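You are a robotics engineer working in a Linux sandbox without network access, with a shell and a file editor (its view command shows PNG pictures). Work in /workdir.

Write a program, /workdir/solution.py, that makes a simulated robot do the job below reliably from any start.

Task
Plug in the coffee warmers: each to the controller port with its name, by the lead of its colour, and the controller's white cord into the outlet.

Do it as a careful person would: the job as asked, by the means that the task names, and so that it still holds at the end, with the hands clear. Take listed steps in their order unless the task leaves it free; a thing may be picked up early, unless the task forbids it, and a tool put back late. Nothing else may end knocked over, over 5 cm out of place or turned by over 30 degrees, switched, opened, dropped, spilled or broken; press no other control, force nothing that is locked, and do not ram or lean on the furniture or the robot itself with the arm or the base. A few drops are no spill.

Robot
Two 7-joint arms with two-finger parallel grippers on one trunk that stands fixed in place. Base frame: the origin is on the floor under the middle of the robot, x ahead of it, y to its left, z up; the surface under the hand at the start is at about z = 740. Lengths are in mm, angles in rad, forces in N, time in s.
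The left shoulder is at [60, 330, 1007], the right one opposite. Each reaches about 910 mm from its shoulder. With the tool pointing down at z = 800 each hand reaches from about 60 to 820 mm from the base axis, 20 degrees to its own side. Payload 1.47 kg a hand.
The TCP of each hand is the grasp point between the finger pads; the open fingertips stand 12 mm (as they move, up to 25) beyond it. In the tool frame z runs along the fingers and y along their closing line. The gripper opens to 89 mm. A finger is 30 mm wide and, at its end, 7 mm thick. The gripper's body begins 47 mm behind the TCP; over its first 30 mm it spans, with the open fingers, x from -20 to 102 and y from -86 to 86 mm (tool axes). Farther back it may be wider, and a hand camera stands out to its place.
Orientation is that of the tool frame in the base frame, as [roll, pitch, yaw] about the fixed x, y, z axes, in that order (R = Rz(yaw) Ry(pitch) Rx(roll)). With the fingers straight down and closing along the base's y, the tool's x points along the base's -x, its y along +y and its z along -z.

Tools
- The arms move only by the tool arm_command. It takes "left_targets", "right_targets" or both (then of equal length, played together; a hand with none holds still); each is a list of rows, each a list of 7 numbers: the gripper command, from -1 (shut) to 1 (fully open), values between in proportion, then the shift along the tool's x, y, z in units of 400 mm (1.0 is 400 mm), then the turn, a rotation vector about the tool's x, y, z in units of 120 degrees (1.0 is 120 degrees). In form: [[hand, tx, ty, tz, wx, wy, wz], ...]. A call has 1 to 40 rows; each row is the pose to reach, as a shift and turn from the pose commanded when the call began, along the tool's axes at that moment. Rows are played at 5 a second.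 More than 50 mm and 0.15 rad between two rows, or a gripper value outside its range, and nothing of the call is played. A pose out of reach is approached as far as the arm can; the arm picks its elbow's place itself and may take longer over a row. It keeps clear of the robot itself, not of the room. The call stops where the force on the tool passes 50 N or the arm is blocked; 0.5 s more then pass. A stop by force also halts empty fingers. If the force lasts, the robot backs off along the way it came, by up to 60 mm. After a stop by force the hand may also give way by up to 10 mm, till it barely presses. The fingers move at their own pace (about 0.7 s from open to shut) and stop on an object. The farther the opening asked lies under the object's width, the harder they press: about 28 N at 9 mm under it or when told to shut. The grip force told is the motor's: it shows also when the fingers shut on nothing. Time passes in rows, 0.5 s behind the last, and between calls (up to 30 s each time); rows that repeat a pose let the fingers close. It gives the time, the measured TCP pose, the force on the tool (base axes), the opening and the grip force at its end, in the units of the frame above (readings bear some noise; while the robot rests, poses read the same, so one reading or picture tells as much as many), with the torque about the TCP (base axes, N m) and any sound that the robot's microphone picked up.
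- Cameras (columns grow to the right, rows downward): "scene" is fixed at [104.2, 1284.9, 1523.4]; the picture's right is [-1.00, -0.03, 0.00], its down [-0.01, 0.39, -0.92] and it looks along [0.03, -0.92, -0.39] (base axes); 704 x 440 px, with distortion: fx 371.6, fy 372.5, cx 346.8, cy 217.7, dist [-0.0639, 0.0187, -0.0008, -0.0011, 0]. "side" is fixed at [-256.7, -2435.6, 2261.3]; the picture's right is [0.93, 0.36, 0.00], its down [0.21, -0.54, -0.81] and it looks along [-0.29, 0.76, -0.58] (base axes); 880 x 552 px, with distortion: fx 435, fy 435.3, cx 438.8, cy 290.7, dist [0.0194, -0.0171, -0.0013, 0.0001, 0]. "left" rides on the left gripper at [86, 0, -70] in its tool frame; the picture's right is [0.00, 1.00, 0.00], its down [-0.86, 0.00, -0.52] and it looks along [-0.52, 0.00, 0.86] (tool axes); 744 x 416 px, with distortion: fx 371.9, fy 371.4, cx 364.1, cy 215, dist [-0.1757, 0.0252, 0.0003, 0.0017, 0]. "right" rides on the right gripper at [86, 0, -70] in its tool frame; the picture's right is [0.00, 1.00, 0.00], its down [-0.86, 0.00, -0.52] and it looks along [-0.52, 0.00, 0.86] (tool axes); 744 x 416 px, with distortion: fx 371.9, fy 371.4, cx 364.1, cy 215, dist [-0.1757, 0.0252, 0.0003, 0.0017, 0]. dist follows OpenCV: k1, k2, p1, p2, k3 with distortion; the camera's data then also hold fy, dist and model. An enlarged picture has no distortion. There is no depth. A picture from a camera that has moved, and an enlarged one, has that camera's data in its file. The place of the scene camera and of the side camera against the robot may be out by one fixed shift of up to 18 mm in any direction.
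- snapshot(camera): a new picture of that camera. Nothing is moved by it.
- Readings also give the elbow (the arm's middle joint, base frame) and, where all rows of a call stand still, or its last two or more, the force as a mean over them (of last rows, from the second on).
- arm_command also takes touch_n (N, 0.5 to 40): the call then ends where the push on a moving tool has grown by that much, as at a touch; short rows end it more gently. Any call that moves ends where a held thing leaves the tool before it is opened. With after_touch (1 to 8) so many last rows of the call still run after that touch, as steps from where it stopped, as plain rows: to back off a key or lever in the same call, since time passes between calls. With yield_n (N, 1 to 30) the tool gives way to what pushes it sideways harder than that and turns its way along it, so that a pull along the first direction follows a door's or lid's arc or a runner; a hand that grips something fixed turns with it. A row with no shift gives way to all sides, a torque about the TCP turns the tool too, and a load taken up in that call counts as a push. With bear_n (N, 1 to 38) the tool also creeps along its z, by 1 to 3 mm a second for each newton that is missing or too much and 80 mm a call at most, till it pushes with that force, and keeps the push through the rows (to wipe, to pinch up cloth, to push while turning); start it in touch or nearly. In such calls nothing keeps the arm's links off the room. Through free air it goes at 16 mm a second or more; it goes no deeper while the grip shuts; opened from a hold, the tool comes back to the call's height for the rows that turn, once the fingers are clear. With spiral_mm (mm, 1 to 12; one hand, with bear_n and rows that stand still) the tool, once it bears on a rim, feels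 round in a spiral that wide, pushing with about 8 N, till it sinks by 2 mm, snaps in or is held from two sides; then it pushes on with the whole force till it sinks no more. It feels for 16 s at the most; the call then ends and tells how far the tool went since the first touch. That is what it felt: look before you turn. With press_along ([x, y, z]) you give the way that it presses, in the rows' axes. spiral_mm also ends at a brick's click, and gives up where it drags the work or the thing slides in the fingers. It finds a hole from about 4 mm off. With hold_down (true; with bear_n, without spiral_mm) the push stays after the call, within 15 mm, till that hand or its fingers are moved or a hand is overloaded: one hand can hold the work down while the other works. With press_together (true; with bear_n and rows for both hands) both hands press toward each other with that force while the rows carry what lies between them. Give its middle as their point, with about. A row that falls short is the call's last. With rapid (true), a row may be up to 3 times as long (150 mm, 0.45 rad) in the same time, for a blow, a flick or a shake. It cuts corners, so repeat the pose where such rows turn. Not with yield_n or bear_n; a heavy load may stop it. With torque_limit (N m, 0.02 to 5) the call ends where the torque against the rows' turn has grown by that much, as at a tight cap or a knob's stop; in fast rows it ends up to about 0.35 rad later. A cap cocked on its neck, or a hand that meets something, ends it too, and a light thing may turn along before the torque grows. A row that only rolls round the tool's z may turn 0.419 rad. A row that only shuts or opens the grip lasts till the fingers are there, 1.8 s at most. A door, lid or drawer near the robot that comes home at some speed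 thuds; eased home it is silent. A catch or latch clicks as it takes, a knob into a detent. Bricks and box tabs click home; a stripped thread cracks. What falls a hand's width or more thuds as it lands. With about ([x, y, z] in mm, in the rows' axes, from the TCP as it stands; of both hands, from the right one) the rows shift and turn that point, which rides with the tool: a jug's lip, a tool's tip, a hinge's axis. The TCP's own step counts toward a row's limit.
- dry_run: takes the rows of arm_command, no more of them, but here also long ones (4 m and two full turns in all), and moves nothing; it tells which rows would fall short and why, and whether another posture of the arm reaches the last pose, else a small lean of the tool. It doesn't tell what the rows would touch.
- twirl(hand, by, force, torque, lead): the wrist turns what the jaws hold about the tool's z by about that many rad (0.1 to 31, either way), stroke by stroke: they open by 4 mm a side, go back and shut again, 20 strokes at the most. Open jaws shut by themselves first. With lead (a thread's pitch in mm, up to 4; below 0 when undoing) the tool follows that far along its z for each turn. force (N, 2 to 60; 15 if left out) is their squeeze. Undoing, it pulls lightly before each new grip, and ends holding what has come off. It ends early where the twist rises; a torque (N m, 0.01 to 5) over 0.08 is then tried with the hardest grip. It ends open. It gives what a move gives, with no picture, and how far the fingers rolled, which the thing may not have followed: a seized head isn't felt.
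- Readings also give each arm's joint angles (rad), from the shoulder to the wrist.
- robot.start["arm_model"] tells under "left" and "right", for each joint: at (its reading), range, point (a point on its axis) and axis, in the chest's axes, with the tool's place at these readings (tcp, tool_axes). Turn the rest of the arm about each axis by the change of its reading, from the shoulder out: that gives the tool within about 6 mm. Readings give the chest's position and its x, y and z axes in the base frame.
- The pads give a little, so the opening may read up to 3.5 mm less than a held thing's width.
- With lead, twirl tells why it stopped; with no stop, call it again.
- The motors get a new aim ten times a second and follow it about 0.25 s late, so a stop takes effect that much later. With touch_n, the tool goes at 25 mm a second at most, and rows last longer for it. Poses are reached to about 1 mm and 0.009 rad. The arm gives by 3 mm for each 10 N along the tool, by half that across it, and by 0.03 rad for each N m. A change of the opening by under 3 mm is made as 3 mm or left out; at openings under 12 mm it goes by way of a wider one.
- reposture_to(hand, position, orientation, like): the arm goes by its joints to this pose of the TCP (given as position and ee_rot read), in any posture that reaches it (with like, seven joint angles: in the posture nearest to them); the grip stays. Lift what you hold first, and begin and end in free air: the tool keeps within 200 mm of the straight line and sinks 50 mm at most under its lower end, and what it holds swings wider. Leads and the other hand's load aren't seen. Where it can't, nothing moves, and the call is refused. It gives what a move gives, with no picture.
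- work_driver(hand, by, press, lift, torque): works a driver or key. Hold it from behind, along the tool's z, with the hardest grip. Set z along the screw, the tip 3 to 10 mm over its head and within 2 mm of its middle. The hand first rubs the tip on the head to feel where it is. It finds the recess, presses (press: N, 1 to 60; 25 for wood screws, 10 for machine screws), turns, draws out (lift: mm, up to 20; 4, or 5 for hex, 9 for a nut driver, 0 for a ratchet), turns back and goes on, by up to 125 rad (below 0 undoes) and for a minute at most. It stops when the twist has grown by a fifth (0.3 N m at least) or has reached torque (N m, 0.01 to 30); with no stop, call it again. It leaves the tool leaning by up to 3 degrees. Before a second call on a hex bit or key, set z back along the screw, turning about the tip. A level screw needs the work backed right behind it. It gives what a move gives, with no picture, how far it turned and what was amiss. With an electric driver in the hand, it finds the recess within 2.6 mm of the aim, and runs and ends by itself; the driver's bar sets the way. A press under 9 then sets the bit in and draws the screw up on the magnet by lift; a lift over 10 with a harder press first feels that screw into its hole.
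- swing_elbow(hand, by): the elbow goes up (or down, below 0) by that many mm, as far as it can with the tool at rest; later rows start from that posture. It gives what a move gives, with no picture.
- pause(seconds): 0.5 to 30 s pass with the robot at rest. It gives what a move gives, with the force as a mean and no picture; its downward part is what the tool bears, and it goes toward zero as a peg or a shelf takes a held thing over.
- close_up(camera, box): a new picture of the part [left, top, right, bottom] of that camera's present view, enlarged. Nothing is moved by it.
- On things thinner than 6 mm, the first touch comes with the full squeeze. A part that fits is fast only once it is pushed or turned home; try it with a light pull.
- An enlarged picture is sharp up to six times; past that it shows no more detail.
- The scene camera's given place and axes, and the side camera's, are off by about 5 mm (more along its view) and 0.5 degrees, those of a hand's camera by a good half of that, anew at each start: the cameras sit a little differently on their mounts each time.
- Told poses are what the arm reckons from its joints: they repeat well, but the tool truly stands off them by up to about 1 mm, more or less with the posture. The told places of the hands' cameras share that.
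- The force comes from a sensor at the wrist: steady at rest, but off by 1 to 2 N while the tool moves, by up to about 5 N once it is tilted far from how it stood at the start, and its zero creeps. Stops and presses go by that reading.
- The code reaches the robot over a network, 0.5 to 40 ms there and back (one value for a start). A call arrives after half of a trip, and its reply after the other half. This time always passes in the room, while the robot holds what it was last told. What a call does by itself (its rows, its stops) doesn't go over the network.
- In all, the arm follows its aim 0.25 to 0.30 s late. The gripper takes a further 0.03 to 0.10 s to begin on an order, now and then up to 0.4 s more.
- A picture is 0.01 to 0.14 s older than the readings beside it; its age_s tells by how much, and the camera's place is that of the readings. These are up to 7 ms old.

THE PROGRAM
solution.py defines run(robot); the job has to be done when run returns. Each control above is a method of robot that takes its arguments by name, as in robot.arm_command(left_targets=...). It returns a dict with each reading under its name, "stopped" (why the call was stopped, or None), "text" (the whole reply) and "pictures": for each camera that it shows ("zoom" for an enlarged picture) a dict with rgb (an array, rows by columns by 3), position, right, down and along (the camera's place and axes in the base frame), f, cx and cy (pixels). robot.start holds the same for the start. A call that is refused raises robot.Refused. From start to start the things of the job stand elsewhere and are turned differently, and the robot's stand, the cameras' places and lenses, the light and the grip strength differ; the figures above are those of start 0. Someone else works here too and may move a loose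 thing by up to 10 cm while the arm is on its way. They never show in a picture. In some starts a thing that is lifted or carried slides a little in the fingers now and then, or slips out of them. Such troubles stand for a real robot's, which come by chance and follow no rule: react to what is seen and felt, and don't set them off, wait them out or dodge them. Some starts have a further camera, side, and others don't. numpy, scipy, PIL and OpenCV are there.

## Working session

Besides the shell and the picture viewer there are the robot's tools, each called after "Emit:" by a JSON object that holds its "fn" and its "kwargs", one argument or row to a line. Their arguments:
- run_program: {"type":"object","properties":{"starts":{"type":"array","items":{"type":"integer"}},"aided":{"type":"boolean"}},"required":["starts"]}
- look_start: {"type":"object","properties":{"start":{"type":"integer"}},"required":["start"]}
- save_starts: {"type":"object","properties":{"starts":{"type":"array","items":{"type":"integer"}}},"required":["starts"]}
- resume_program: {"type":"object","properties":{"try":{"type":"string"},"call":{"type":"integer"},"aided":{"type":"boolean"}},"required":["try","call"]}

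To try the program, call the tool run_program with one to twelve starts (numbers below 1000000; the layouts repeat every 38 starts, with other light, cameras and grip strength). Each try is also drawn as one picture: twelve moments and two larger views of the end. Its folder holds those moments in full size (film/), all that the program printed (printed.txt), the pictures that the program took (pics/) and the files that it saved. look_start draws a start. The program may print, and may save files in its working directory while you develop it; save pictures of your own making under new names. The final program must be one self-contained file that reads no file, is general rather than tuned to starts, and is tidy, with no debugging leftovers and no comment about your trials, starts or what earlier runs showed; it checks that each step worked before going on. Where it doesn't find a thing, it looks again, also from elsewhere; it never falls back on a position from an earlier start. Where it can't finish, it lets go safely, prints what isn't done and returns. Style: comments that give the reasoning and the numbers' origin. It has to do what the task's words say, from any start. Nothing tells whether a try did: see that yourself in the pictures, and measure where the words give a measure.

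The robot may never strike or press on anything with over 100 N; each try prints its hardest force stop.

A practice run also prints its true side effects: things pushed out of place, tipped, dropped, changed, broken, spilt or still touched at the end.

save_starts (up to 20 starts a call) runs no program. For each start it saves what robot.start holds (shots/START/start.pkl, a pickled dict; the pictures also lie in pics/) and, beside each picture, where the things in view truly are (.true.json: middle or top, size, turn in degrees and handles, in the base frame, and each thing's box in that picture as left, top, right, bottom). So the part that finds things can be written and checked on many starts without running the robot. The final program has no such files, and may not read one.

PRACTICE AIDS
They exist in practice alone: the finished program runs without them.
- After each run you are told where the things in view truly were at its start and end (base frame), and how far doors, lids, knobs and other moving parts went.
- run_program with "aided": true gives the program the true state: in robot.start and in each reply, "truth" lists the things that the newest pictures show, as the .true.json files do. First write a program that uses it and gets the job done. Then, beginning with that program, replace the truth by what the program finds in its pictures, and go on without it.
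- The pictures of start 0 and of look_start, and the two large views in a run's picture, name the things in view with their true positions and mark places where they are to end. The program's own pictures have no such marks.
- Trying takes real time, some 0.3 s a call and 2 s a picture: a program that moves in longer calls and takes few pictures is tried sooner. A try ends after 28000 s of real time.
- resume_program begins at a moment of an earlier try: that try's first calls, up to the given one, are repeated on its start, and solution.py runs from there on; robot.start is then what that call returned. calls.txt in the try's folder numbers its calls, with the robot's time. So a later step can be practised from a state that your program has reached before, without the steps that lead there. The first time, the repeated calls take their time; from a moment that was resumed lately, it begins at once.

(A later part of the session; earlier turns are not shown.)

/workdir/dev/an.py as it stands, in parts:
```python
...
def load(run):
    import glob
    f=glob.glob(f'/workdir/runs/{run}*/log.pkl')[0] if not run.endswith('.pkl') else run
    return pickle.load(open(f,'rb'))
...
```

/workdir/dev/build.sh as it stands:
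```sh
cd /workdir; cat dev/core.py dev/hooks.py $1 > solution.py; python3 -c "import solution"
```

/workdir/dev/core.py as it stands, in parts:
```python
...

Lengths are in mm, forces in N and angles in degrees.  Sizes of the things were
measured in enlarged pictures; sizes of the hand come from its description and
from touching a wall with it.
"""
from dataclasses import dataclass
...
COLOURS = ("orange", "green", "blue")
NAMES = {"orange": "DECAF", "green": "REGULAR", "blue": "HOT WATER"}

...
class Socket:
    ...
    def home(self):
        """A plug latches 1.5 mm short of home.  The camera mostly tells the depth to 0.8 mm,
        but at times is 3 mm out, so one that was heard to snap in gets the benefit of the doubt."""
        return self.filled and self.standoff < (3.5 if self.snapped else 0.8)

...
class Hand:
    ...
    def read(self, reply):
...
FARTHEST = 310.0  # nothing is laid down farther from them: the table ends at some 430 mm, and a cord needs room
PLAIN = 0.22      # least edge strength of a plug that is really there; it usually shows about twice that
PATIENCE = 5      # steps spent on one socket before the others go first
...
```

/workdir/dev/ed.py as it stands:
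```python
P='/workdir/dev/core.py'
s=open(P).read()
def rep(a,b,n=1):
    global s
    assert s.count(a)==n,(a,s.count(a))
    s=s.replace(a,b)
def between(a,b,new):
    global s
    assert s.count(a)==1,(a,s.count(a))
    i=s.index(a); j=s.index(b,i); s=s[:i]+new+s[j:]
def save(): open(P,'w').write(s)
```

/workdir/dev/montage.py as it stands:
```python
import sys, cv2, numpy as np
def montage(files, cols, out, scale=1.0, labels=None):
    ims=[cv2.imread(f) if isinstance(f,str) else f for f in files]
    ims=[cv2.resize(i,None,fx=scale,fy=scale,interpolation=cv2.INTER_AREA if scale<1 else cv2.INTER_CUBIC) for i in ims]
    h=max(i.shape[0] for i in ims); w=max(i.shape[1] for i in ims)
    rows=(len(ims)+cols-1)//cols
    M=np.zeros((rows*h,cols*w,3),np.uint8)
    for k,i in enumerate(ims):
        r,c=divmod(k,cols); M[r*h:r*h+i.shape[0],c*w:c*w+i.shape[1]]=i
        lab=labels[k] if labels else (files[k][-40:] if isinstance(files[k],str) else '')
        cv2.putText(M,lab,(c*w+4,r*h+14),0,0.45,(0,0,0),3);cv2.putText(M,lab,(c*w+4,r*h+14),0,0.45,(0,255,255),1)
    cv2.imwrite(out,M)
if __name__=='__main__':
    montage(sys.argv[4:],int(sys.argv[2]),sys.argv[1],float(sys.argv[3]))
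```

View /workdir/view/b.png

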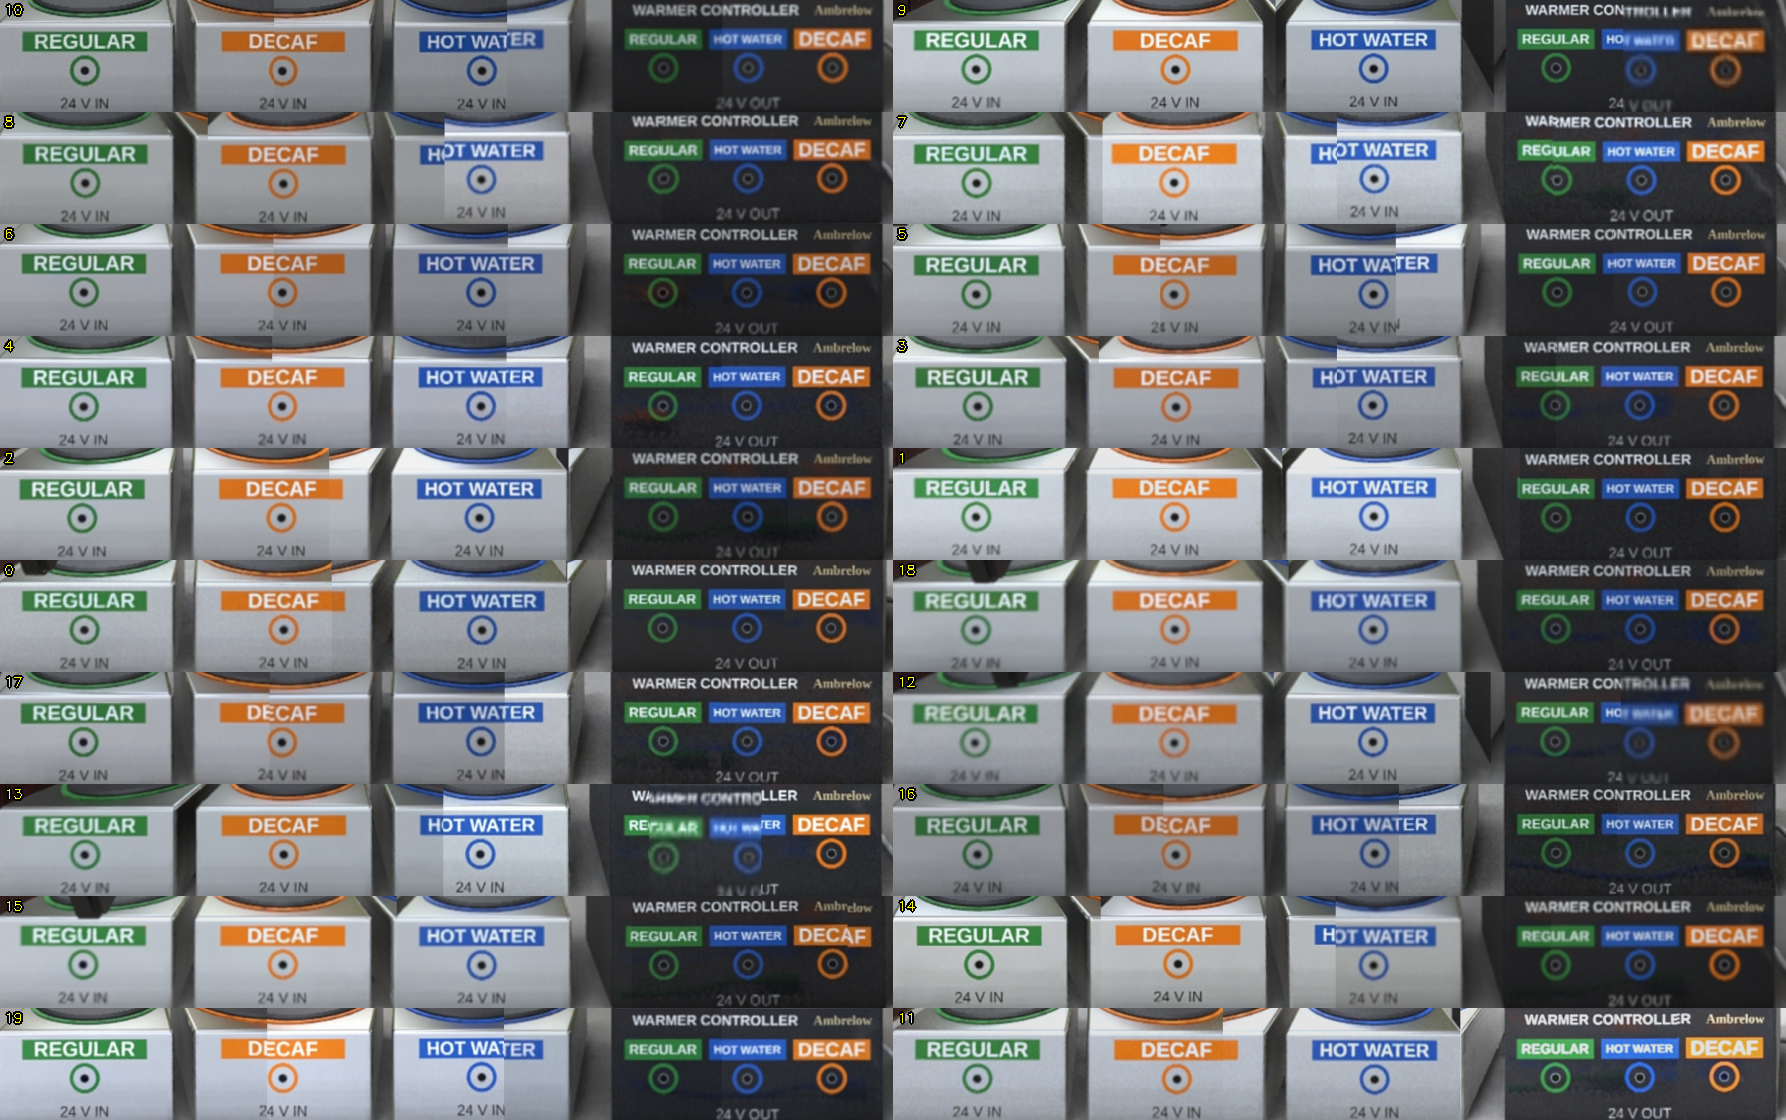

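View /workdir/runs/040_start158/film.png

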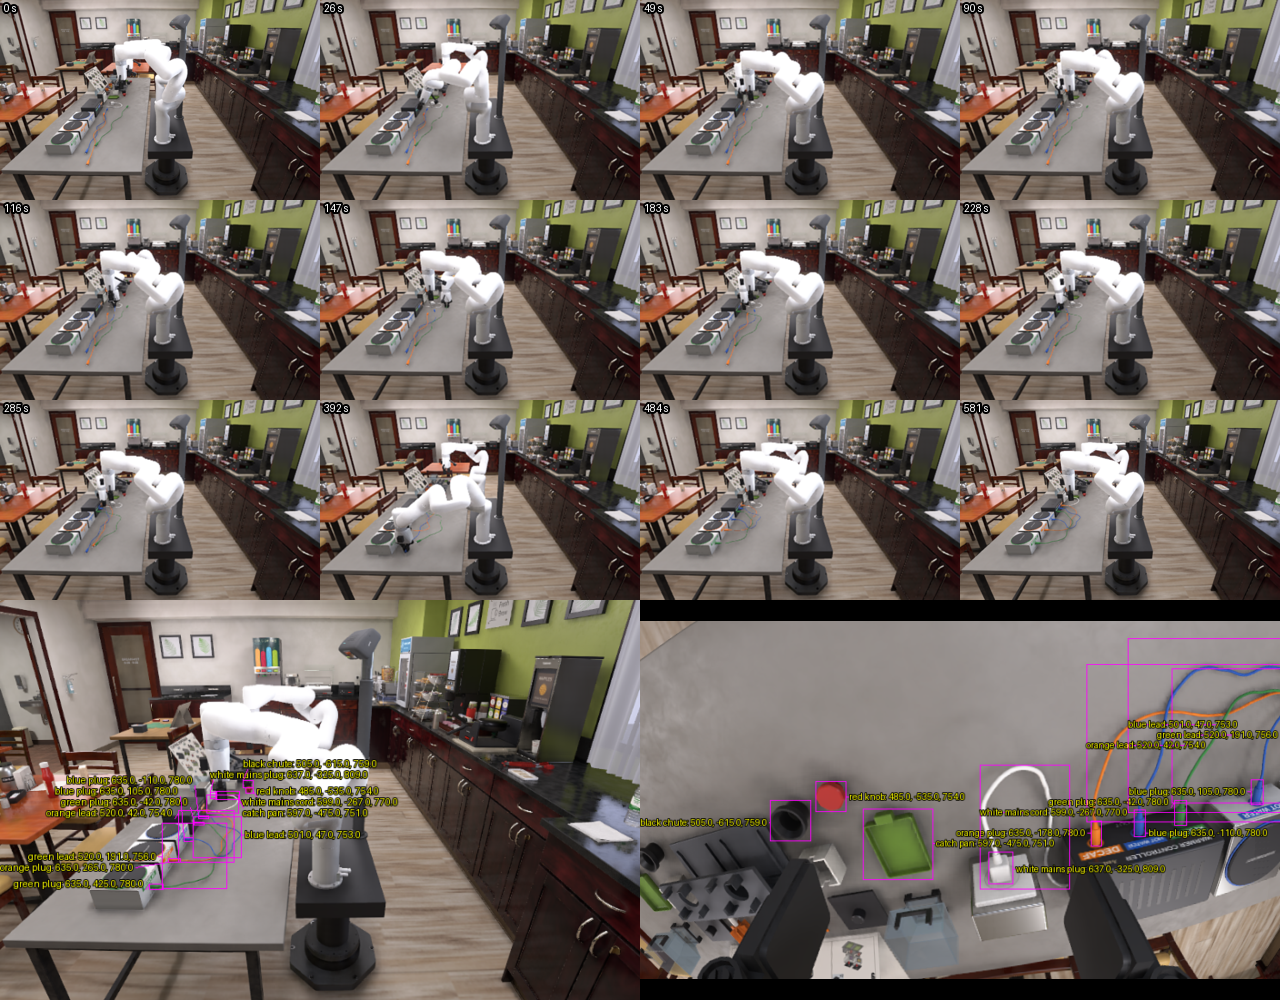

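```bash
cd /workdir; cat > /tmp/e.py <<'E'
from ed import *
rep('''Lengths are in mm, forces in N and angles in degrees.  Sizes of the things were
measured in enlarged pictures; sizes of the hand come from its description and
from touching a wall with it.
''','''Lengths are in mm, forces in N and angles in degrees.  Sizes of the things are
measured in enlarged pictures; sizes of the hand come from its description or
are measured by touch.
''')
rep('''NAMES = {"orange"''','''# On warmers and controller alike a name is printed on the colour of its port's ring, so the colour tells the name.
NAMES = {"orange"''')
rep('''The camera mostly tells the depth to 0.8 mm,
        but at times is 3 mm out, so one''','''The camera tells the depth to about 0.8 mm,
        at worst to 3 mm, so one''')
rep('''# least edge strength of a plug that is really there; it usually shows about twice that''','''# half the edge strength of a plug's outline; with less, the plug is not there''')
save()
E
dev/py /tmp/e.py; awk 'length>120' dev/core.py; cp dev/core.py dev/core_041.py; cp dev/core.py solution.py; python -c "import solution"; python -m pyflakes solution.py 2>&1 | head; grep -n -i -E "\bopen\(|pickle|truth|trial|\bstarts?\b [0-9]|debug|earlier run" solution.py; grep -n "print(" solution.py; wc -l solution.py
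python - <<'E'
import ast
def strip(p):
    t=ast.parse(open(p).read())
    for n in ast.walk(t):
        if isinstance(n,(ast.FunctionDef,ast.ClassDef,ast.Module)) and ast.get_docstring(n): n.body=n.body[1:]
    return ast.dump(t)
print('same code as the tested one:', strip('/workdir/solution.py')==strip('/workdir/dev/core_040.py'))
E
```

```text
python3.13: No module named pyflakes
1400:            print(f"setback: {setback}")
1445:        print(f"not done: {', '.join(undone)}" if undone else "all seven plugs are in")
1449 solution.py
same code as the tested one: True
```

Emit:
{"fn": "run_program", "kwargs": {
  "starts": [20,21,22,23,24,25,26,27,28,29,30,31]
}}

```text
start 20: the program ran to its end; ended at 704 s after 491 calls; force stops 0; side effects: none; picture: runs/041_start20/film.png
truly, at the start (base frame, mm): green lead middle [670.0, 358.0, 744.0]; green plug middle [736.0, 659.0, 747.0], turned -7.0 degrees; green plug middle [663.0, 35.0, 746.0], turned 152.0 degrees; orange lead middle [492.0, 175.0, 743.0]; orange plug middle [545.0, 486.0, 746.0], turned -25.0 degrees; orange plug middle [440.0, -137.0, 746.0], turned 172.0 degrees; blue lead middle [666.0, 112.0, 743.0]; blue plug middle [680.0, 423.0, 746.0], turned -7.0 degrees; blue plug middle [666.0, -200.0, 747.0], turned -90.0 degrees; white mains cord middle [625.0, -164.0, 746.0]; white mains plug middle [604.0, -229.0, 754.0], turned -87.0 degrees
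truly, at the end (base frame, mm): green lead middle [580.0, 295.0, 758.0]; green plug middle [685.0, 525.0, 780.0], turned 93.0 degrees; green plug middle [685.0, 58.0, 780.0], turned -96.0 degrees; orange lead middle [568.0, 139.0, 755.0]; orange plug middle [685.0, 365.0, 780.0], turned 1.0 degrees; orange plug middle [685.0, -78.0, 780.0], turned -147.0 degrees; blue lead middle [533.0, 84.0, 753.0]; blue plug middle [685.0, 205.0, 780.0], turned -39.0 degrees; blue plug middle [685.0, -10.0, 780.0], turned -127.0 degrees; white mains cord middle [650.0, -163.0, 769.0]; white mains plug middle [687.0, -225.0, 809.0], turned -90.0 degrees; red knob middle [535.0, -435.0, 754.0], turned -90.0 degrees; black chute middle [555.0, -515.0, 759.0], turned -90.0 degrees; catch pan middle [647.0, -375.0, 751.0], turned -90.0 degrees; wheel housing middle [655.0, -515.0, 760.0], turned -90.0 degrees
all seven plugs are in

start 21: the program ran to its end; ended at 526 s after 388 calls; force stops 0; side effects: none; picture: runs/041_start21/film.png
truly, at the start (base frame, mm): green lead middle [676.0, 284.0, 743.0]; green plug middle [691.0, 598.0, 746.0], turned -5.0 degrees; green plug middle [661.0, -29.0, 746.0], turned -178.0 degrees; orange lead middle [456.0, 174.0, 743.0]; orange plug middle [448.0, 490.0, 746.0], turned -14.0 degrees; orange plug middle [465.0, -141.0, 746.0], turned -176.0 degrees; blue lead middle [602.0, 191.0, 743.0]; blue plug middle [614.0, 502.0, 746.0], turned -10.0 degrees; blue plug middle [592.0, -121.0, 746.0], turned -179.0 degrees; white mains cord middle [628.0, -195.0, 746.0]; white mains plug middle [615.0, -251.0, 754.0], turned -93.0 degrees
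truly, at the end (base frame, mm): green lead middle [572.0, 243.0, 754.0]; green plug middle [684.0, 475.0, 780.0], turned 75.0 degrees; green plug middle [685.0, 8.0, 780.0], turned -93.0 degrees; orange lead middle [557.0, 88.0, 756.0]; orange plug middle [685.0, 315.0, 780.0], turned -94.0 degrees; orange plug middle [685.0, -128.0, 780.0], turned -123.0 degrees; blue lead middle [554.0, 95.0, 754.0]; blue plug middle [685.0, 155.0, 780.0], turned -171.0 degrees; blue plug middle [685.0, -60.0, 780.0], turned 131.0 degrees; white mains cord middle [649.0, -217.0, 769.0]; white mains plug middle [687.0, -275.0, 809.0], turned -90.0 degrees; red knob middle [535.0, -485.0, 754.0], turned -90.0 degrees; black chute middle [555.0, -565.0, 759.0], turned -90.0 degrees; catch pan middle [648.0, -425.0, 751.0], turned -90.0 degrees
all seven plugs are in

start 22: the program ran to its end; ended at 560 s after 414 calls; force stops 0; side effects: none; picture: runs/041_start22/film.png
truly, at the start (base frame, mm): green lead middle [524.0, 196.0, 743.0]; green plug middle [538.0, 508.0, 746.0], turned -4.0 degrees; green plug middle [535.0, -114.0, 746.0], turned -174.0 degrees; orange lead middle [556.0, 236.0, 743.0]; orange plug middle [619.0, 545.0, 746.0], turned 1.0 degrees; orange plug middle [490.0, -73.0, 746.0], turned 178.0 degrees; blue lead middle [606.0, 155.0, 743.0]; blue plug middle [584.0, 466.0, 747.0], turned -83.0 degrees; blue plug middle [628.0, -156.0, 746.0], turned -172.0 degrees; white mains cord middle [570.0, -221.0, 746.0]; white mains plug middle [534.0, -283.0, 754.0], turned -83.0 degrees
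truly, at the end (base frame, mm): green lead middle [520.0, 233.0, 755.0]; green plug middle [635.0, 475.0, 780.0], turned 52.0 degrees; green plug middle [634.0, 9.0, 779.0], turned 180.0 degrees; orange lead middle [513.0, 86.0, 756.0]; orange plug middle [634.0, 315.0, 780.0], turned -87.0 degrees; orange plug middle [635.0, -128.0, 780.0], turned -109.0 degrees; blue lead middle [512.0, 111.0, 755.0]; blue plug middle [635.0, 155.0, 780.0], turned 76.0 degrees; blue plug middle [635.0, -60.0, 780.0], turned -168.0 degrees; white mains cord middle [600.0, -211.0, 770.0]; white mains plug middle [638.0, -275.0, 809.0], turned -90.0 degrees; red knob middle [485.0, -485.0, 754.0], turned -90.0 degrees; catch pan middle [598.0, -425.0, 751.0], turned -90.0 degrees; black chute middle [505.0, -565.0, 759.0], turned -90.0 degrees; wheel housing middle [605.0, -565.0, 760.0], turned -90.0 degrees
setback: the orange plug was laid down to be gripped anew
all seven plugs are in

start 23: the program ran to its end; ended at 480 s after 358 calls; force stops 0; side effects: none; picture: runs/041_start23/film.png
truly, at the start (base frame, mm): green lead middle [539.0, 130.0, 743.0]; green plug middle [586.0, 440.0, 746.0], turned -11.0 degrees; green plug middle [492.0, -180.0, 746.0], turned 176.0 degrees; orange lead middle [414.0, 63.0, 743.0]; orange plug middle [364.0, 375.0, 746.0], turned -6.0 degrees; orange plug middle [465.0, -248.0, 746.0], turned -169.0 degrees; blue lead middle [608.0, 190.0, 743.0]; blue plug middle [631.0, 501.0, 746.0], turned -12.0 degrees; blue plug middle [587.0, -121.0, 746.0], turned 179.0 degrees; white mains cord middle [633.0, -226.0, 746.0]; white mains plug middle [638.0, -289.0, 754.0], turned -83.0 degrees
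truly, at the end (base frame, mm): green lead middle [570.0, 235.0, 756.0]; green plug middle [684.0, 475.0, 780.0], turned 65.0 degrees; green plug middle [685.0, 8.0, 780.0], turned -180.0 degrees; orange lead middle [563.0, 95.0, 756.0]; orange plug middle [685.0, 315.0, 780.0], turned -51.0 degrees; orange plug middle [685.0, -127.0, 780.0], turned -142.0 degrees; blue lead middle [550.0, 103.0, 753.0]; blue plug middle [685.0, 155.0, 780.0], turned -42.0 degrees; blue plug middle [685.0, -60.0, 780.0], turned 147.0 degrees; white mains cord middle [649.0, -217.0, 769.0]; white mains plug middle [687.0, -275.0, 809.0], turned -90.0 degrees; red knob middle [535.0, -485.0, 754.0], turned -90.0 degrees; black chute middle [555.0, -565.0, 759.0], turned -90.0 degrees; catch pan middle [648.0, -425.0, 751.0], turned -90.0 degrees
all seven plugs are in

start 24: the program ran to its end; ended at 550 s after 400 calls; force stops 0; side effects: none; picture: runs/041_start24/film.png
truly, at the start (base frame, mm): green lead middle [411.0, 137.0, 743.0]; green plug middle [398.0, 450.0, 746.0], turned 0.0 degrees; green plug middle [425.0, -177.0, 746.0], turned -173.0 degrees; orange lead middle [479.0, 290.0, 743.0]; orange plug middle [457.0, 605.0, 746.0], turned -11.0 degrees; orange plug middle [502.0, -25.0, 746.0], turned -174.0 degrees; blue lead middle [605.0, 210.0, 743.0]; blue plug middle [587.0, 521.0, 746.0], turned -5.0 degrees; blue plug middle [624.0, -101.0, 746.0], turned -173.0 degrees; white mains cord middle [573.0, -141.0, 746.0]; white mains plug middle [542.0, -190.0, 754.0], turned -90.0 degrees
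truly, at the end (base frame, mm): green lead middle [517.0, 288.0, 755.0]; green plug middle [634.0, 525.0, 780.0], turned 35.0 degrees; green plug middle [635.0, 59.0, 780.0], turned -137.0 degrees; orange lead middle [513.0, 143.0, 754.0]; orange plug middle [635.0, 365.0, 780.0], turned 66.0 degrees; orange plug middle [634.0, -78.0, 780.0], turned -106.0 degrees; blue lead middle [575.0, 142.0, 760.0]; blue plug middle [635.0, 205.0, 780.0], turned 84.0 degrees; blue plug middle [635.0, -10.0, 780.0], turned -90.0 degrees; white mains cord middle [600.0, -162.0, 770.0]; white mains plug middle [637.0, -225.0, 809.0], turned -90.0 degrees; red knob middle [485.0, -435.0, 754.0], turned -90.0 degrees; black chute middle [505.0, -515.0, 759.0], turned -90.0 degrees; catch pan middle [598.0, -375.0, 751.0], turned -90.0 degrees; wheel housing middle [605.0, -515.0, 760.0], turned -90.0 degrees; clear hopper middle [746.0, -375.0, 793.0], turned -90.0 degrees
all seven plugs are in

start 25: the program ran to its end; ended at 534 s after 403 calls; force stops 0; side effects: none; picture: runs/041_start25/film.png
truly, at the start (base frame, mm): green lead middle [426.0, 113.0, 743.0]; green plug middle [454.0, 425.0, 746.0], turned -8.0 degrees; green plug middle [398.0, -199.0, 746.0], turned 179.0 degrees; orange lead middle [565.0, 288.0, 744.0]; orange plug middle [542.0, 587.0, 746.0], turned -52.0 degrees; orange plug middle [542.0, -12.0, 747.0], turned -83.0 degrees; blue lead middle [536.0, 205.0, 743.0]; blue plug middle [507.0, 506.0, 746.0], turned -12.0 degrees; blue plug middle [560.0, -94.0, 746.0], turned -163.0 degrees; white mains cord middle [575.0, -224.0, 746.0]; white mains plug middle [554.0, -300.0, 754.0], turned -91.0 degrees
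truly, at the end (base frame, mm): green lead middle [520.0, 240.0, 757.0]; green plug middle [635.0, 475.0, 780.0], turned 160.0 degrees; green plug middle [635.0, 8.0, 780.0], turned -170.0 degrees; orange lead middle [516.0, 112.0, 752.0]; orange plug middle [635.0, 315.0, 780.0], turned 3.0 degrees; orange plug middle [634.0, -128.0, 780.0], turned -152.0 degrees; blue lead middle [493.0, 89.0, 755.0]; blue plug middle [635.0, 155.0, 780.0], turned -26.0 degrees; blue plug middle [635.0, -60.0, 780.0], turned 133.0 degrees; white mains cord middle [599.0, -214.0, 769.0]; white mains plug middle [637.0, -275.0, 809.0], turned -90.0 degrees; red knob middle [485.0, -485.0, 754.0], turned -90.0 degrees; catch pan middle [597.0, -425.0, 751.0], turned -90.0 degrees; black chute middle [505.0, -565.0, 759.0], turned -90.0 degrees; wheel housing middle [605.0, -565.0, 760.0], turned -90.0 degrees
setback: the blue plug was laid down to be gripped anew
all seven plugs are in

start 26: the program ran to its end; ended at 533 s after 405 calls; force stops 0; side effects: none; picture: runs/041_start26/film.png
truly, at the start (base frame, mm): green lead middle [463.0, 131.0, 743.0]; green plug middle [429.0, 439.0, 746.0], turned -7.0 degrees; green plug middle [492.0, -179.0, 747.0], turned -83.0 degrees; orange lead middle [507.0, 314.0, 743.0]; orange plug middle [576.0, 616.0, 746.0], turned -46.0 degrees; orange plug middle [447.0, 11.0, 746.0], turned -10.0 degrees; blue lead middle [591.0, 206.0, 743.0]; blue plug middle [581.0, 517.0, 746.0], turned -5.0 degrees; blue plug middle [602.0, -106.0, 746.0], turned -175.0 degrees; white mains cord middle [581.0, -161.0, 746.0]; white mains plug middle [578.0, -222.0, 754.0], turned -82.0 degrees
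truly, at the end (base frame, mm): green lead middle [520.0, 289.0, 757.0]; green plug middle [635.0, 525.0, 780.0], turned -74.0 degrees; green plug middle [635.0, 58.0, 779.0], turned -165.0 degrees; orange lead middle [513.0, 146.0, 754.0]; orange plug middle [635.0, -78.0, 780.0], turned -155.0 degrees; blue lead middle [486.0, 125.0, 754.0]; blue plug middle [635.0, 205.0, 780.0], turned -25.0 degrees; blue plug middle [635.0, -10.0, 780.0], turned 94.0 degrees; white mains cord middle [599.0, -163.0, 769.0]; white mains plug middle [637.0, -225.0, 809.0], turned -90.0 degrees; red knob middle [485.0, -435.0, 754.0], turned -90.0 degrees; black chute middle [505.0, -515.0, 759.0], turned -90.0 degrees; catch pan middle [597.0, -375.0, 751.0], turned -90.0 degrees; wheel housing middle [605.0, -515.0, 760.0], turned -90.0 degrees; clear hopper middle [746.0, -375.0, 793.0], turned -90.0 degrees
all seven plugs are in

start 27: the program ran to its end; ended at 529 s after 390 calls; force stops 0; side effects: none; picture: runs/041_start27/film.png
truly, at the start (base frame, mm): green lead middle [630.0, 30.0, 743.0]; green plug middle [651.0, 342.0, 746.0], turned 44.0 degrees; green plug middle [659.0, -285.0, 747.0], turned -85.0 degrees; orange lead middle [603.0, 237.0, 743.0]; orange plug middle [563.0, 550.0, 746.0], turned -6.0 degrees; orange plug middle [644.0, -76.0, 746.0], turned -170.0 degrees; blue lead middle [528.0, 18.0, 743.0]; blue plug middle [493.0, 328.0, 746.0], turned -2.0 degrees; blue plug middle [565.0, -291.0, 747.0], turned -82.0 degrees; white mains cord middle [620.0, -267.0, 746.0]; white mains plug middle [569.0, -354.0, 754.0], turned -82.0 degrees
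truly, at the end (base frame, mm): green lead middle [571.0, 189.0, 756.0]; green plug middle [685.0, 425.0, 780.0], turned -97.0 degrees; green plug middle [685.0, -42.0, 780.0], turned -132.0 degrees; orange lead middle [565.0, 51.0, 753.0]; orange plug middle [685.0, 265.0, 780.0], turned -107.0 degrees; orange plug middle [685.0, -178.0, 779.0], turned 101.0 degrees; blue lead middle [530.0, -6.0, 755.0]; blue plug middle [685.0, 105.0, 780.0], turned -85.0 degrees; blue plug middle [685.0, -110.0, 780.0], turned -159.0 degrees; white mains cord middle [654.0, -245.0, 767.0]; white mains plug middle [687.0, -325.0, 809.0], turned -90.0 degrees; red knob middle [535.0, -535.0, 754.0], turned -90.0 degrees; catch pan middle [647.0, -475.0, 751.0], turned -90.0 degrees
all seven plugs are in

start 28: the program ran to its end; ended at 507 s after 376 calls; force stops 0; side effects: none; picture: runs/041_start28/film.png
truly, at the start (base frame, mm): green lead middle [651.0, 28.0, 743.0]; green plug middle [653.0, 341.0, 746.0], turned -3.0 degrees; green plug middle [651.0, -286.0, 746.0], turned -176.0 degrees; orange lead middle [488.0, -29.0, 743.0]; orange plug middle [502.0, 286.0, 746.0], turned -18.0 degrees; orange plug middle [475.0, -345.0, 746.0], turned 180.0 degrees; blue lead middle [606.0, 21.0, 743.0]; blue plug middle [606.0, 333.0, 746.0], turned -8.0 degrees; blue plug middle [607.0, -291.0, 746.0], turned -177.0 degrees; white mains cord middle [630.0, -342.0, 746.0]; white mains plug middle [620.0, -397.0, 754.0], turned -93.0 degrees; red knob middle [535.0, -635.0, 754.0], turned -90.0 degrees; catch pan middle [648.0, -575.0, 751.0], turned -90.0 degrees
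truly, at the end (base frame, mm): green lead middle [572.0, 91.0, 754.0]; green plug middle [684.0, 325.0, 779.0], turned 81.0 degrees; green plug middle [685.0, -142.0, 779.0], turned 95.0 degrees; orange lead middle [557.0, -57.0, 756.0]; orange plug middle [685.0, 165.0, 780.0], turned -123.0 degrees; orange plug middle [685.0, -278.0, 780.0], turned 165.0 degrees; blue lead middle [561.0, -51.0, 754.0]; blue plug middle [685.0, 5.0, 780.0], turned -57.0 degrees; blue plug middle [685.0, -210.0, 780.0], turned 131.0 degrees; white mains cord middle [649.0, -367.0, 769.0]; white mains plug middle [687.0, -425.0, 809.0], turned -90.0 degrees
setback: the green lead could not be swept out
all seven plugs are in

start 29: the program ran to its end; ended at 504 s after 377 calls; force stops 0; side effects: none; picture: runs/041_start29/film.png
truly, at the start (base frame, mm): green lead middle [434.0, 46.0, 743.0]; green plug middle [445.0, 359.0, 746.0], turned -4.0 degrees; green plug middle [423.0, -268.0, 746.0], turned -178.0 degrees; orange lead middle [509.0, 186.0, 743.0]; orange plug middle [512.0, 502.0, 746.0], turned -16.0 degrees; orange plug middle [507.0, -130.0, 746.0], turned -178.0 degrees; blue lead middle [579.0, 84.0, 743.0]; blue plug middle [545.0, 394.0, 746.0], turned -2.0 degrees; blue plug middle [613.0, -226.0, 746.0], turned -171.0 degrees; white mains cord middle [583.0, -319.0, 746.0]; white mains plug middle [588.0, -385.0, 754.0], turned -88.0 degrees
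truly, at the end (base frame, mm): green lead middle [520.0, 140.0, 755.0]; green plug middle [635.0, 375.0, 780.0], turned -49.0 degrees; green plug middle [635.0, -92.0, 780.0], turned -151.0 degrees; orange lead middle [507.0, -9.0, 755.0]; orange plug middle [635.0, 215.0, 780.0], turned -63.0 degrees; orange plug middle [635.0, -227.0, 780.0], turned 178.0 degrees; blue lead middle [507.0, 3.0, 753.0]; blue plug middle [635.0, 55.0, 780.0], turned 6.0 degrees; blue plug middle [635.0, -160.0, 780.0], turned -149.0 degrees; white mains cord middle [599.0, -318.0, 769.0]; white mains plug middle [638.0, -375.0, 809.0], turned -90.0 degrees; red knob middle [485.0, -585.0, 754.0], turned -90.0 degrees; catch pan middle [598.0, -525.0, 751.0], turned -90.0 degrees
all seven plugs are in

start 30: the program ran to its end; ended at 621 s after 456 calls; force stops 0; side effects: none; picture: runs/041_start30/film.png
truly, at the start (base frame, mm): green lead middle [617.0, 174.0, 743.0]; green plug middle [622.0, 487.0, 746.0], turned -2.0 degrees; green plug middle [608.0, -141.0, 746.0], turned -177.0 degrees; orange lead middle [509.0, 151.0, 743.0]; orange plug middle [549.0, 464.0, 746.0], turned -23.0 degrees; orange plug middle [469.0, -162.0, 746.0], turned 175.0 degrees; blue lead middle [566.0, 57.0, 743.0]; blue plug middle [589.0, 368.0, 746.0], turned -15.0 degrees; blue plug middle [550.0, -254.0, 746.0], turned 177.0 degrees; white mains cord middle [566.0, -306.0, 746.0]; white mains plug middle [517.0, -356.0, 754.0], turned -83.0 degrees
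truly, at the end (base frame, mm): green lead middle [523.0, 145.0, 754.0]; green plug middle [635.0, 375.0, 780.0], turned 165.0 degrees; green plug middle [635.0, -91.0, 780.0], turned 99.0 degrees; orange lead middle [512.0, -6.0, 754.0]; orange plug middle [635.0, 215.0, 780.0], turned -137.0 degrees; orange plug middle [635.0, -228.0, 780.0], turned 172.0 degrees; blue lead middle [487.0, -52.0, 755.0]; blue plug middle [635.0, 55.0, 780.0], turned -39.0 degrees; blue plug middle [635.0, -160.0, 780.0], turned -149.0 degrees; white mains cord middle [601.0, -307.0, 770.0]; white mains plug middle [638.0, -375.0, 809.0], turned -90.0 degrees; red knob middle [485.0, -585.0, 754.0], turned -90.0 degrees; catch pan middle [598.0, -525.0, 751.0], turned -90.0 degrees
setback: the blue plug was laid down to be gripped anew
all seven plugs are in

start 31: the program ran to its end; ended at 514 s after 383 calls; force stops 0; side effects: none; picture: runs/041_start31/film.png
truly, at the start (base frame, mm): green lead middle [458.0, 75.0, 743.0]; green plug middle [406.0, 383.0, 746.0], turned -170.0 degrees; green plug middle [519.0, -234.0, 746.0], turned -169.0 degrees; orange lead middle [454.0, 141.0, 743.0]; orange plug middle [447.0, 456.0, 746.0], turned -13.0 degrees; orange plug middle [464.0, -175.0, 746.0], turned -179.0 degrees; blue lead middle [594.0, 153.0, 743.0]; blue plug middle [617.0, 464.0, 746.0], turned -12.0 degrees; blue plug middle [572.0, -158.0, 746.0], turned 179.0 degrees; white mains cord middle [585.0, -309.0, 746.0]; white mains plug middle [593.0, -371.0, 754.0], turned -91.0 degrees
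truly, at the end (base frame, mm): green lead middle [521.0, 140.0, 755.0]; green plug middle [635.0, 375.0, 780.0], turned 7.0 degrees; green plug middle [635.0, -92.0, 780.0], turned 162.0 degrees; orange lead middle [507.0, -3.0, 755.0]; orange plug middle [635.0, 215.0, 780.0], turned 49.0 degrees; orange plug middle [635.0, -227.0, 780.0], turned 136.0 degrees; blue lead middle [512.0, 8.0, 753.0]; blue plug middle [635.0, 55.0, 780.0], turned -7.0 degrees; blue plug middle [635.0, -160.0, 780.0], turned -175.0 degrees; white mains cord middle [599.0, -317.0, 768.0]; white mains plug middle [638.0, -375.0, 809.0], turned -90.0 degrees; red knob middle [485.0, -585.0, 754.0], turned -90.0 degrees; catch pan middle [598.0, -525.0, 751.0], turned -90.0 degrees
all seven plugs are in
```

```bash
cd /workdir; ls runs/041_start26/pics | tail -22; tail -32 runs/041_start26/calls.txt | cut -c1-200; for s in 22 25 28 30; do echo == $s; cat runs/041_start$s/printed.txt | head; done; ls runs/041_start26
```

```text
384_right.json
384_right.png
385_zoom.json
385_zoom.png
398_zoom.json
398_zoom.png
423_zoom.json
423_zoom.png
430_zoom.json
430_zoom.png
432_zoom.json
432_zoom.png
434_zoom.json
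434_zoom.png
440_zoom.json
440_zoom.png
442_zoom.json
442_zoom.png
444_zoom.json
444_zoom.png
449_zoom.json
449_zoom.png
374 493.4 s arm_command
375 495.5 s arm_command
376 497.1 s arm_command
377 498.2 s arm_command
378 498.2 s close_up
379 500.4 s arm_command
380 502.3 s reposture_to
381 503.3 s arm_command
382 505.0 s reposture_to
383 506.4 s arm_command
384 506.4 s close_up
385 508.7 s arm_command
386 508.7 s close_up
387 510.9 s arm_command
388 511.0 s close_up
389 512.8 s arm_command
390 514.5 s reposture_to
391 515.4 s arm_command
392 518.1 s reposture_to
393 519.7 s arm_command
394 519.7 s close_up
395 521.5 s arm_command
396 521.5 s close_up
397 523.2 s arm_command
398 523.2 s close_up
399 525.4 s arm_command
400 526.9 s reposture_to
401 528.3 s arm_command
402 528.3 s close_up
403 530.8 s arm_command
404 532.5 s reposture_to
405 533.4 s arm_command
== 22
setback: the orange plug was laid down to be gripped anew
all seven plugs are in
== 25
setback: the blue plug was laid down to be gripped anew
all seven plugs are in
== 28
setback: the green lead could not be swept out
all seven plugs are in
== 30
setback: the blue plug was laid down to be gripped anew
all seven plugs are in
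calls.txt
film
film.png
pics
printed.txt
solution.py
```

View /workdir/runs/041_start26/film.png

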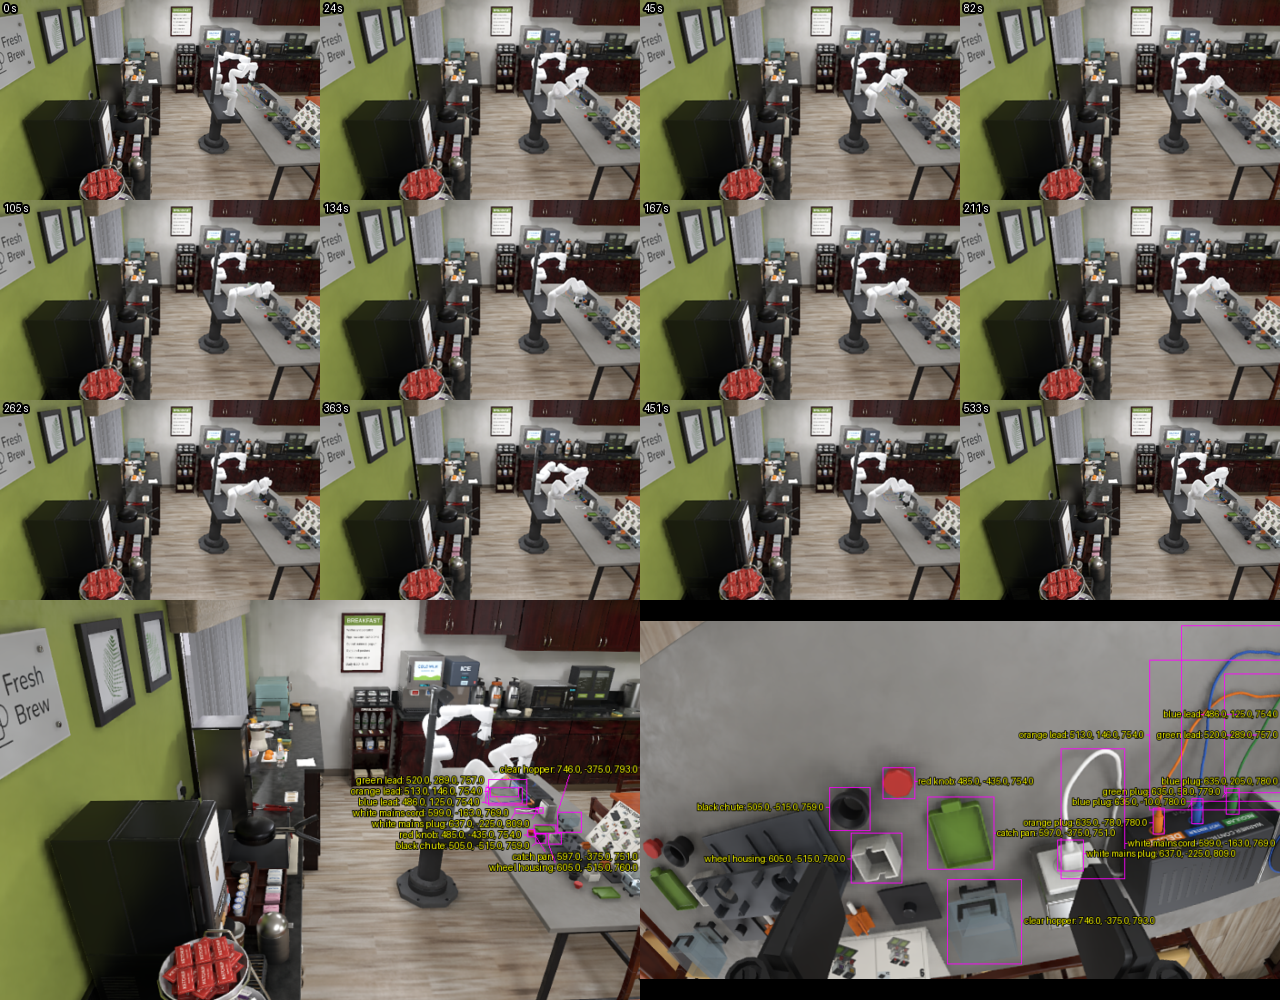

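```bash
cd /workdir; cat > dev/t19.py <<'E'
import sys,glob,cv2,os
from montage import montage
ims=[];lab=[]
for r in sys.argv[1:]:
    for f in sorted(glob.glob(f'/workdir/runs/{r}/pics/*_zoom.png'))[-7:]:
        im=cv2.imread(f); w=im.shape[1]; ims.append(im[:,w//2-170:w//2+170]); lab.append(r[4:]+' '+os.path.basename(f)[:3])
montage(ims,7,'/workdir/view/b.png',0.7 if len(sys.argv)<6 else 0.4,lab)
E
dev/py dev/t19.py 041_start26 041_start24 041_start28
```

```text
(no output)
```

View /workdir/view/b.png

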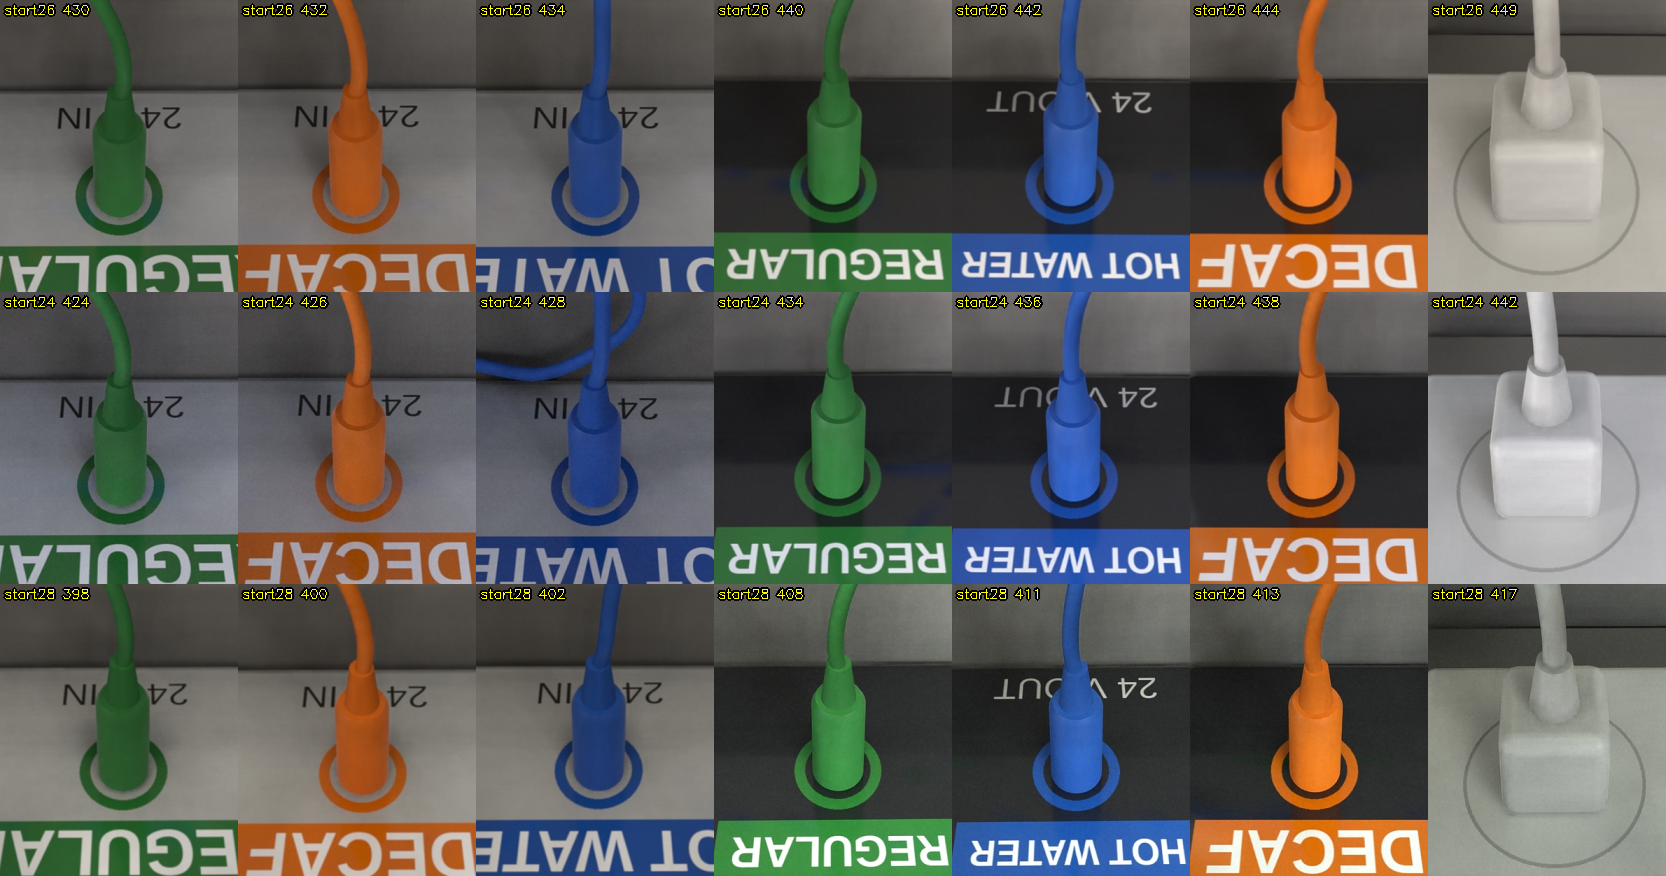

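```bash
cd /workdir; cat > dev/t20.py <<'E'
import sys,glob,cv2,os,json,numpy as np
from montage import montage
ims=[];lab=[]
for r in sys.argv[1:]:
    for f in sorted(glob.glob(f'/workdir/runs/{r}/pics/*_zoom.png')):
        im=cv2.imread(f); h,w=im.shape[:2]
        g=im.max(2); dark=(g[h//3:, :]<60).mean()
        j=json.load(open(f[:-3]+'json')); pos=j.get('position')
        if dark>0.2 and pos[2]<885: ims.append(im[:,w//2-200:w//2+200]); lab.append(r[4:]+' '+os.path.basename(f)[:3])
montage(ims,9,'/workdir/view/b.png',0.48,lab); print(len(ims))
E
dev/py dev/t20.py 041_start22 041_start25 041_start30
```

```text
21
```

View /workdir/view/b.png

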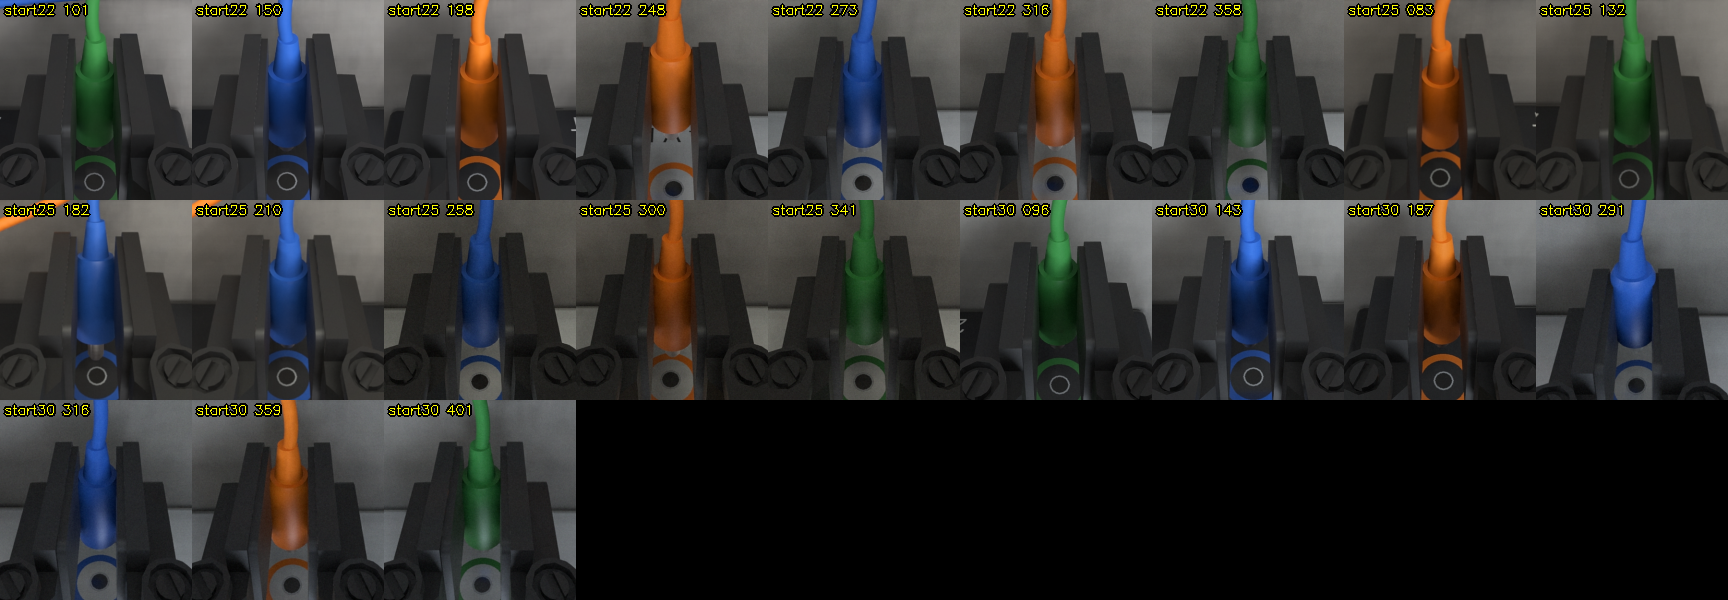

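```bash
cd /workdir; sh dev/build.sh
```

```text
(no output)
```

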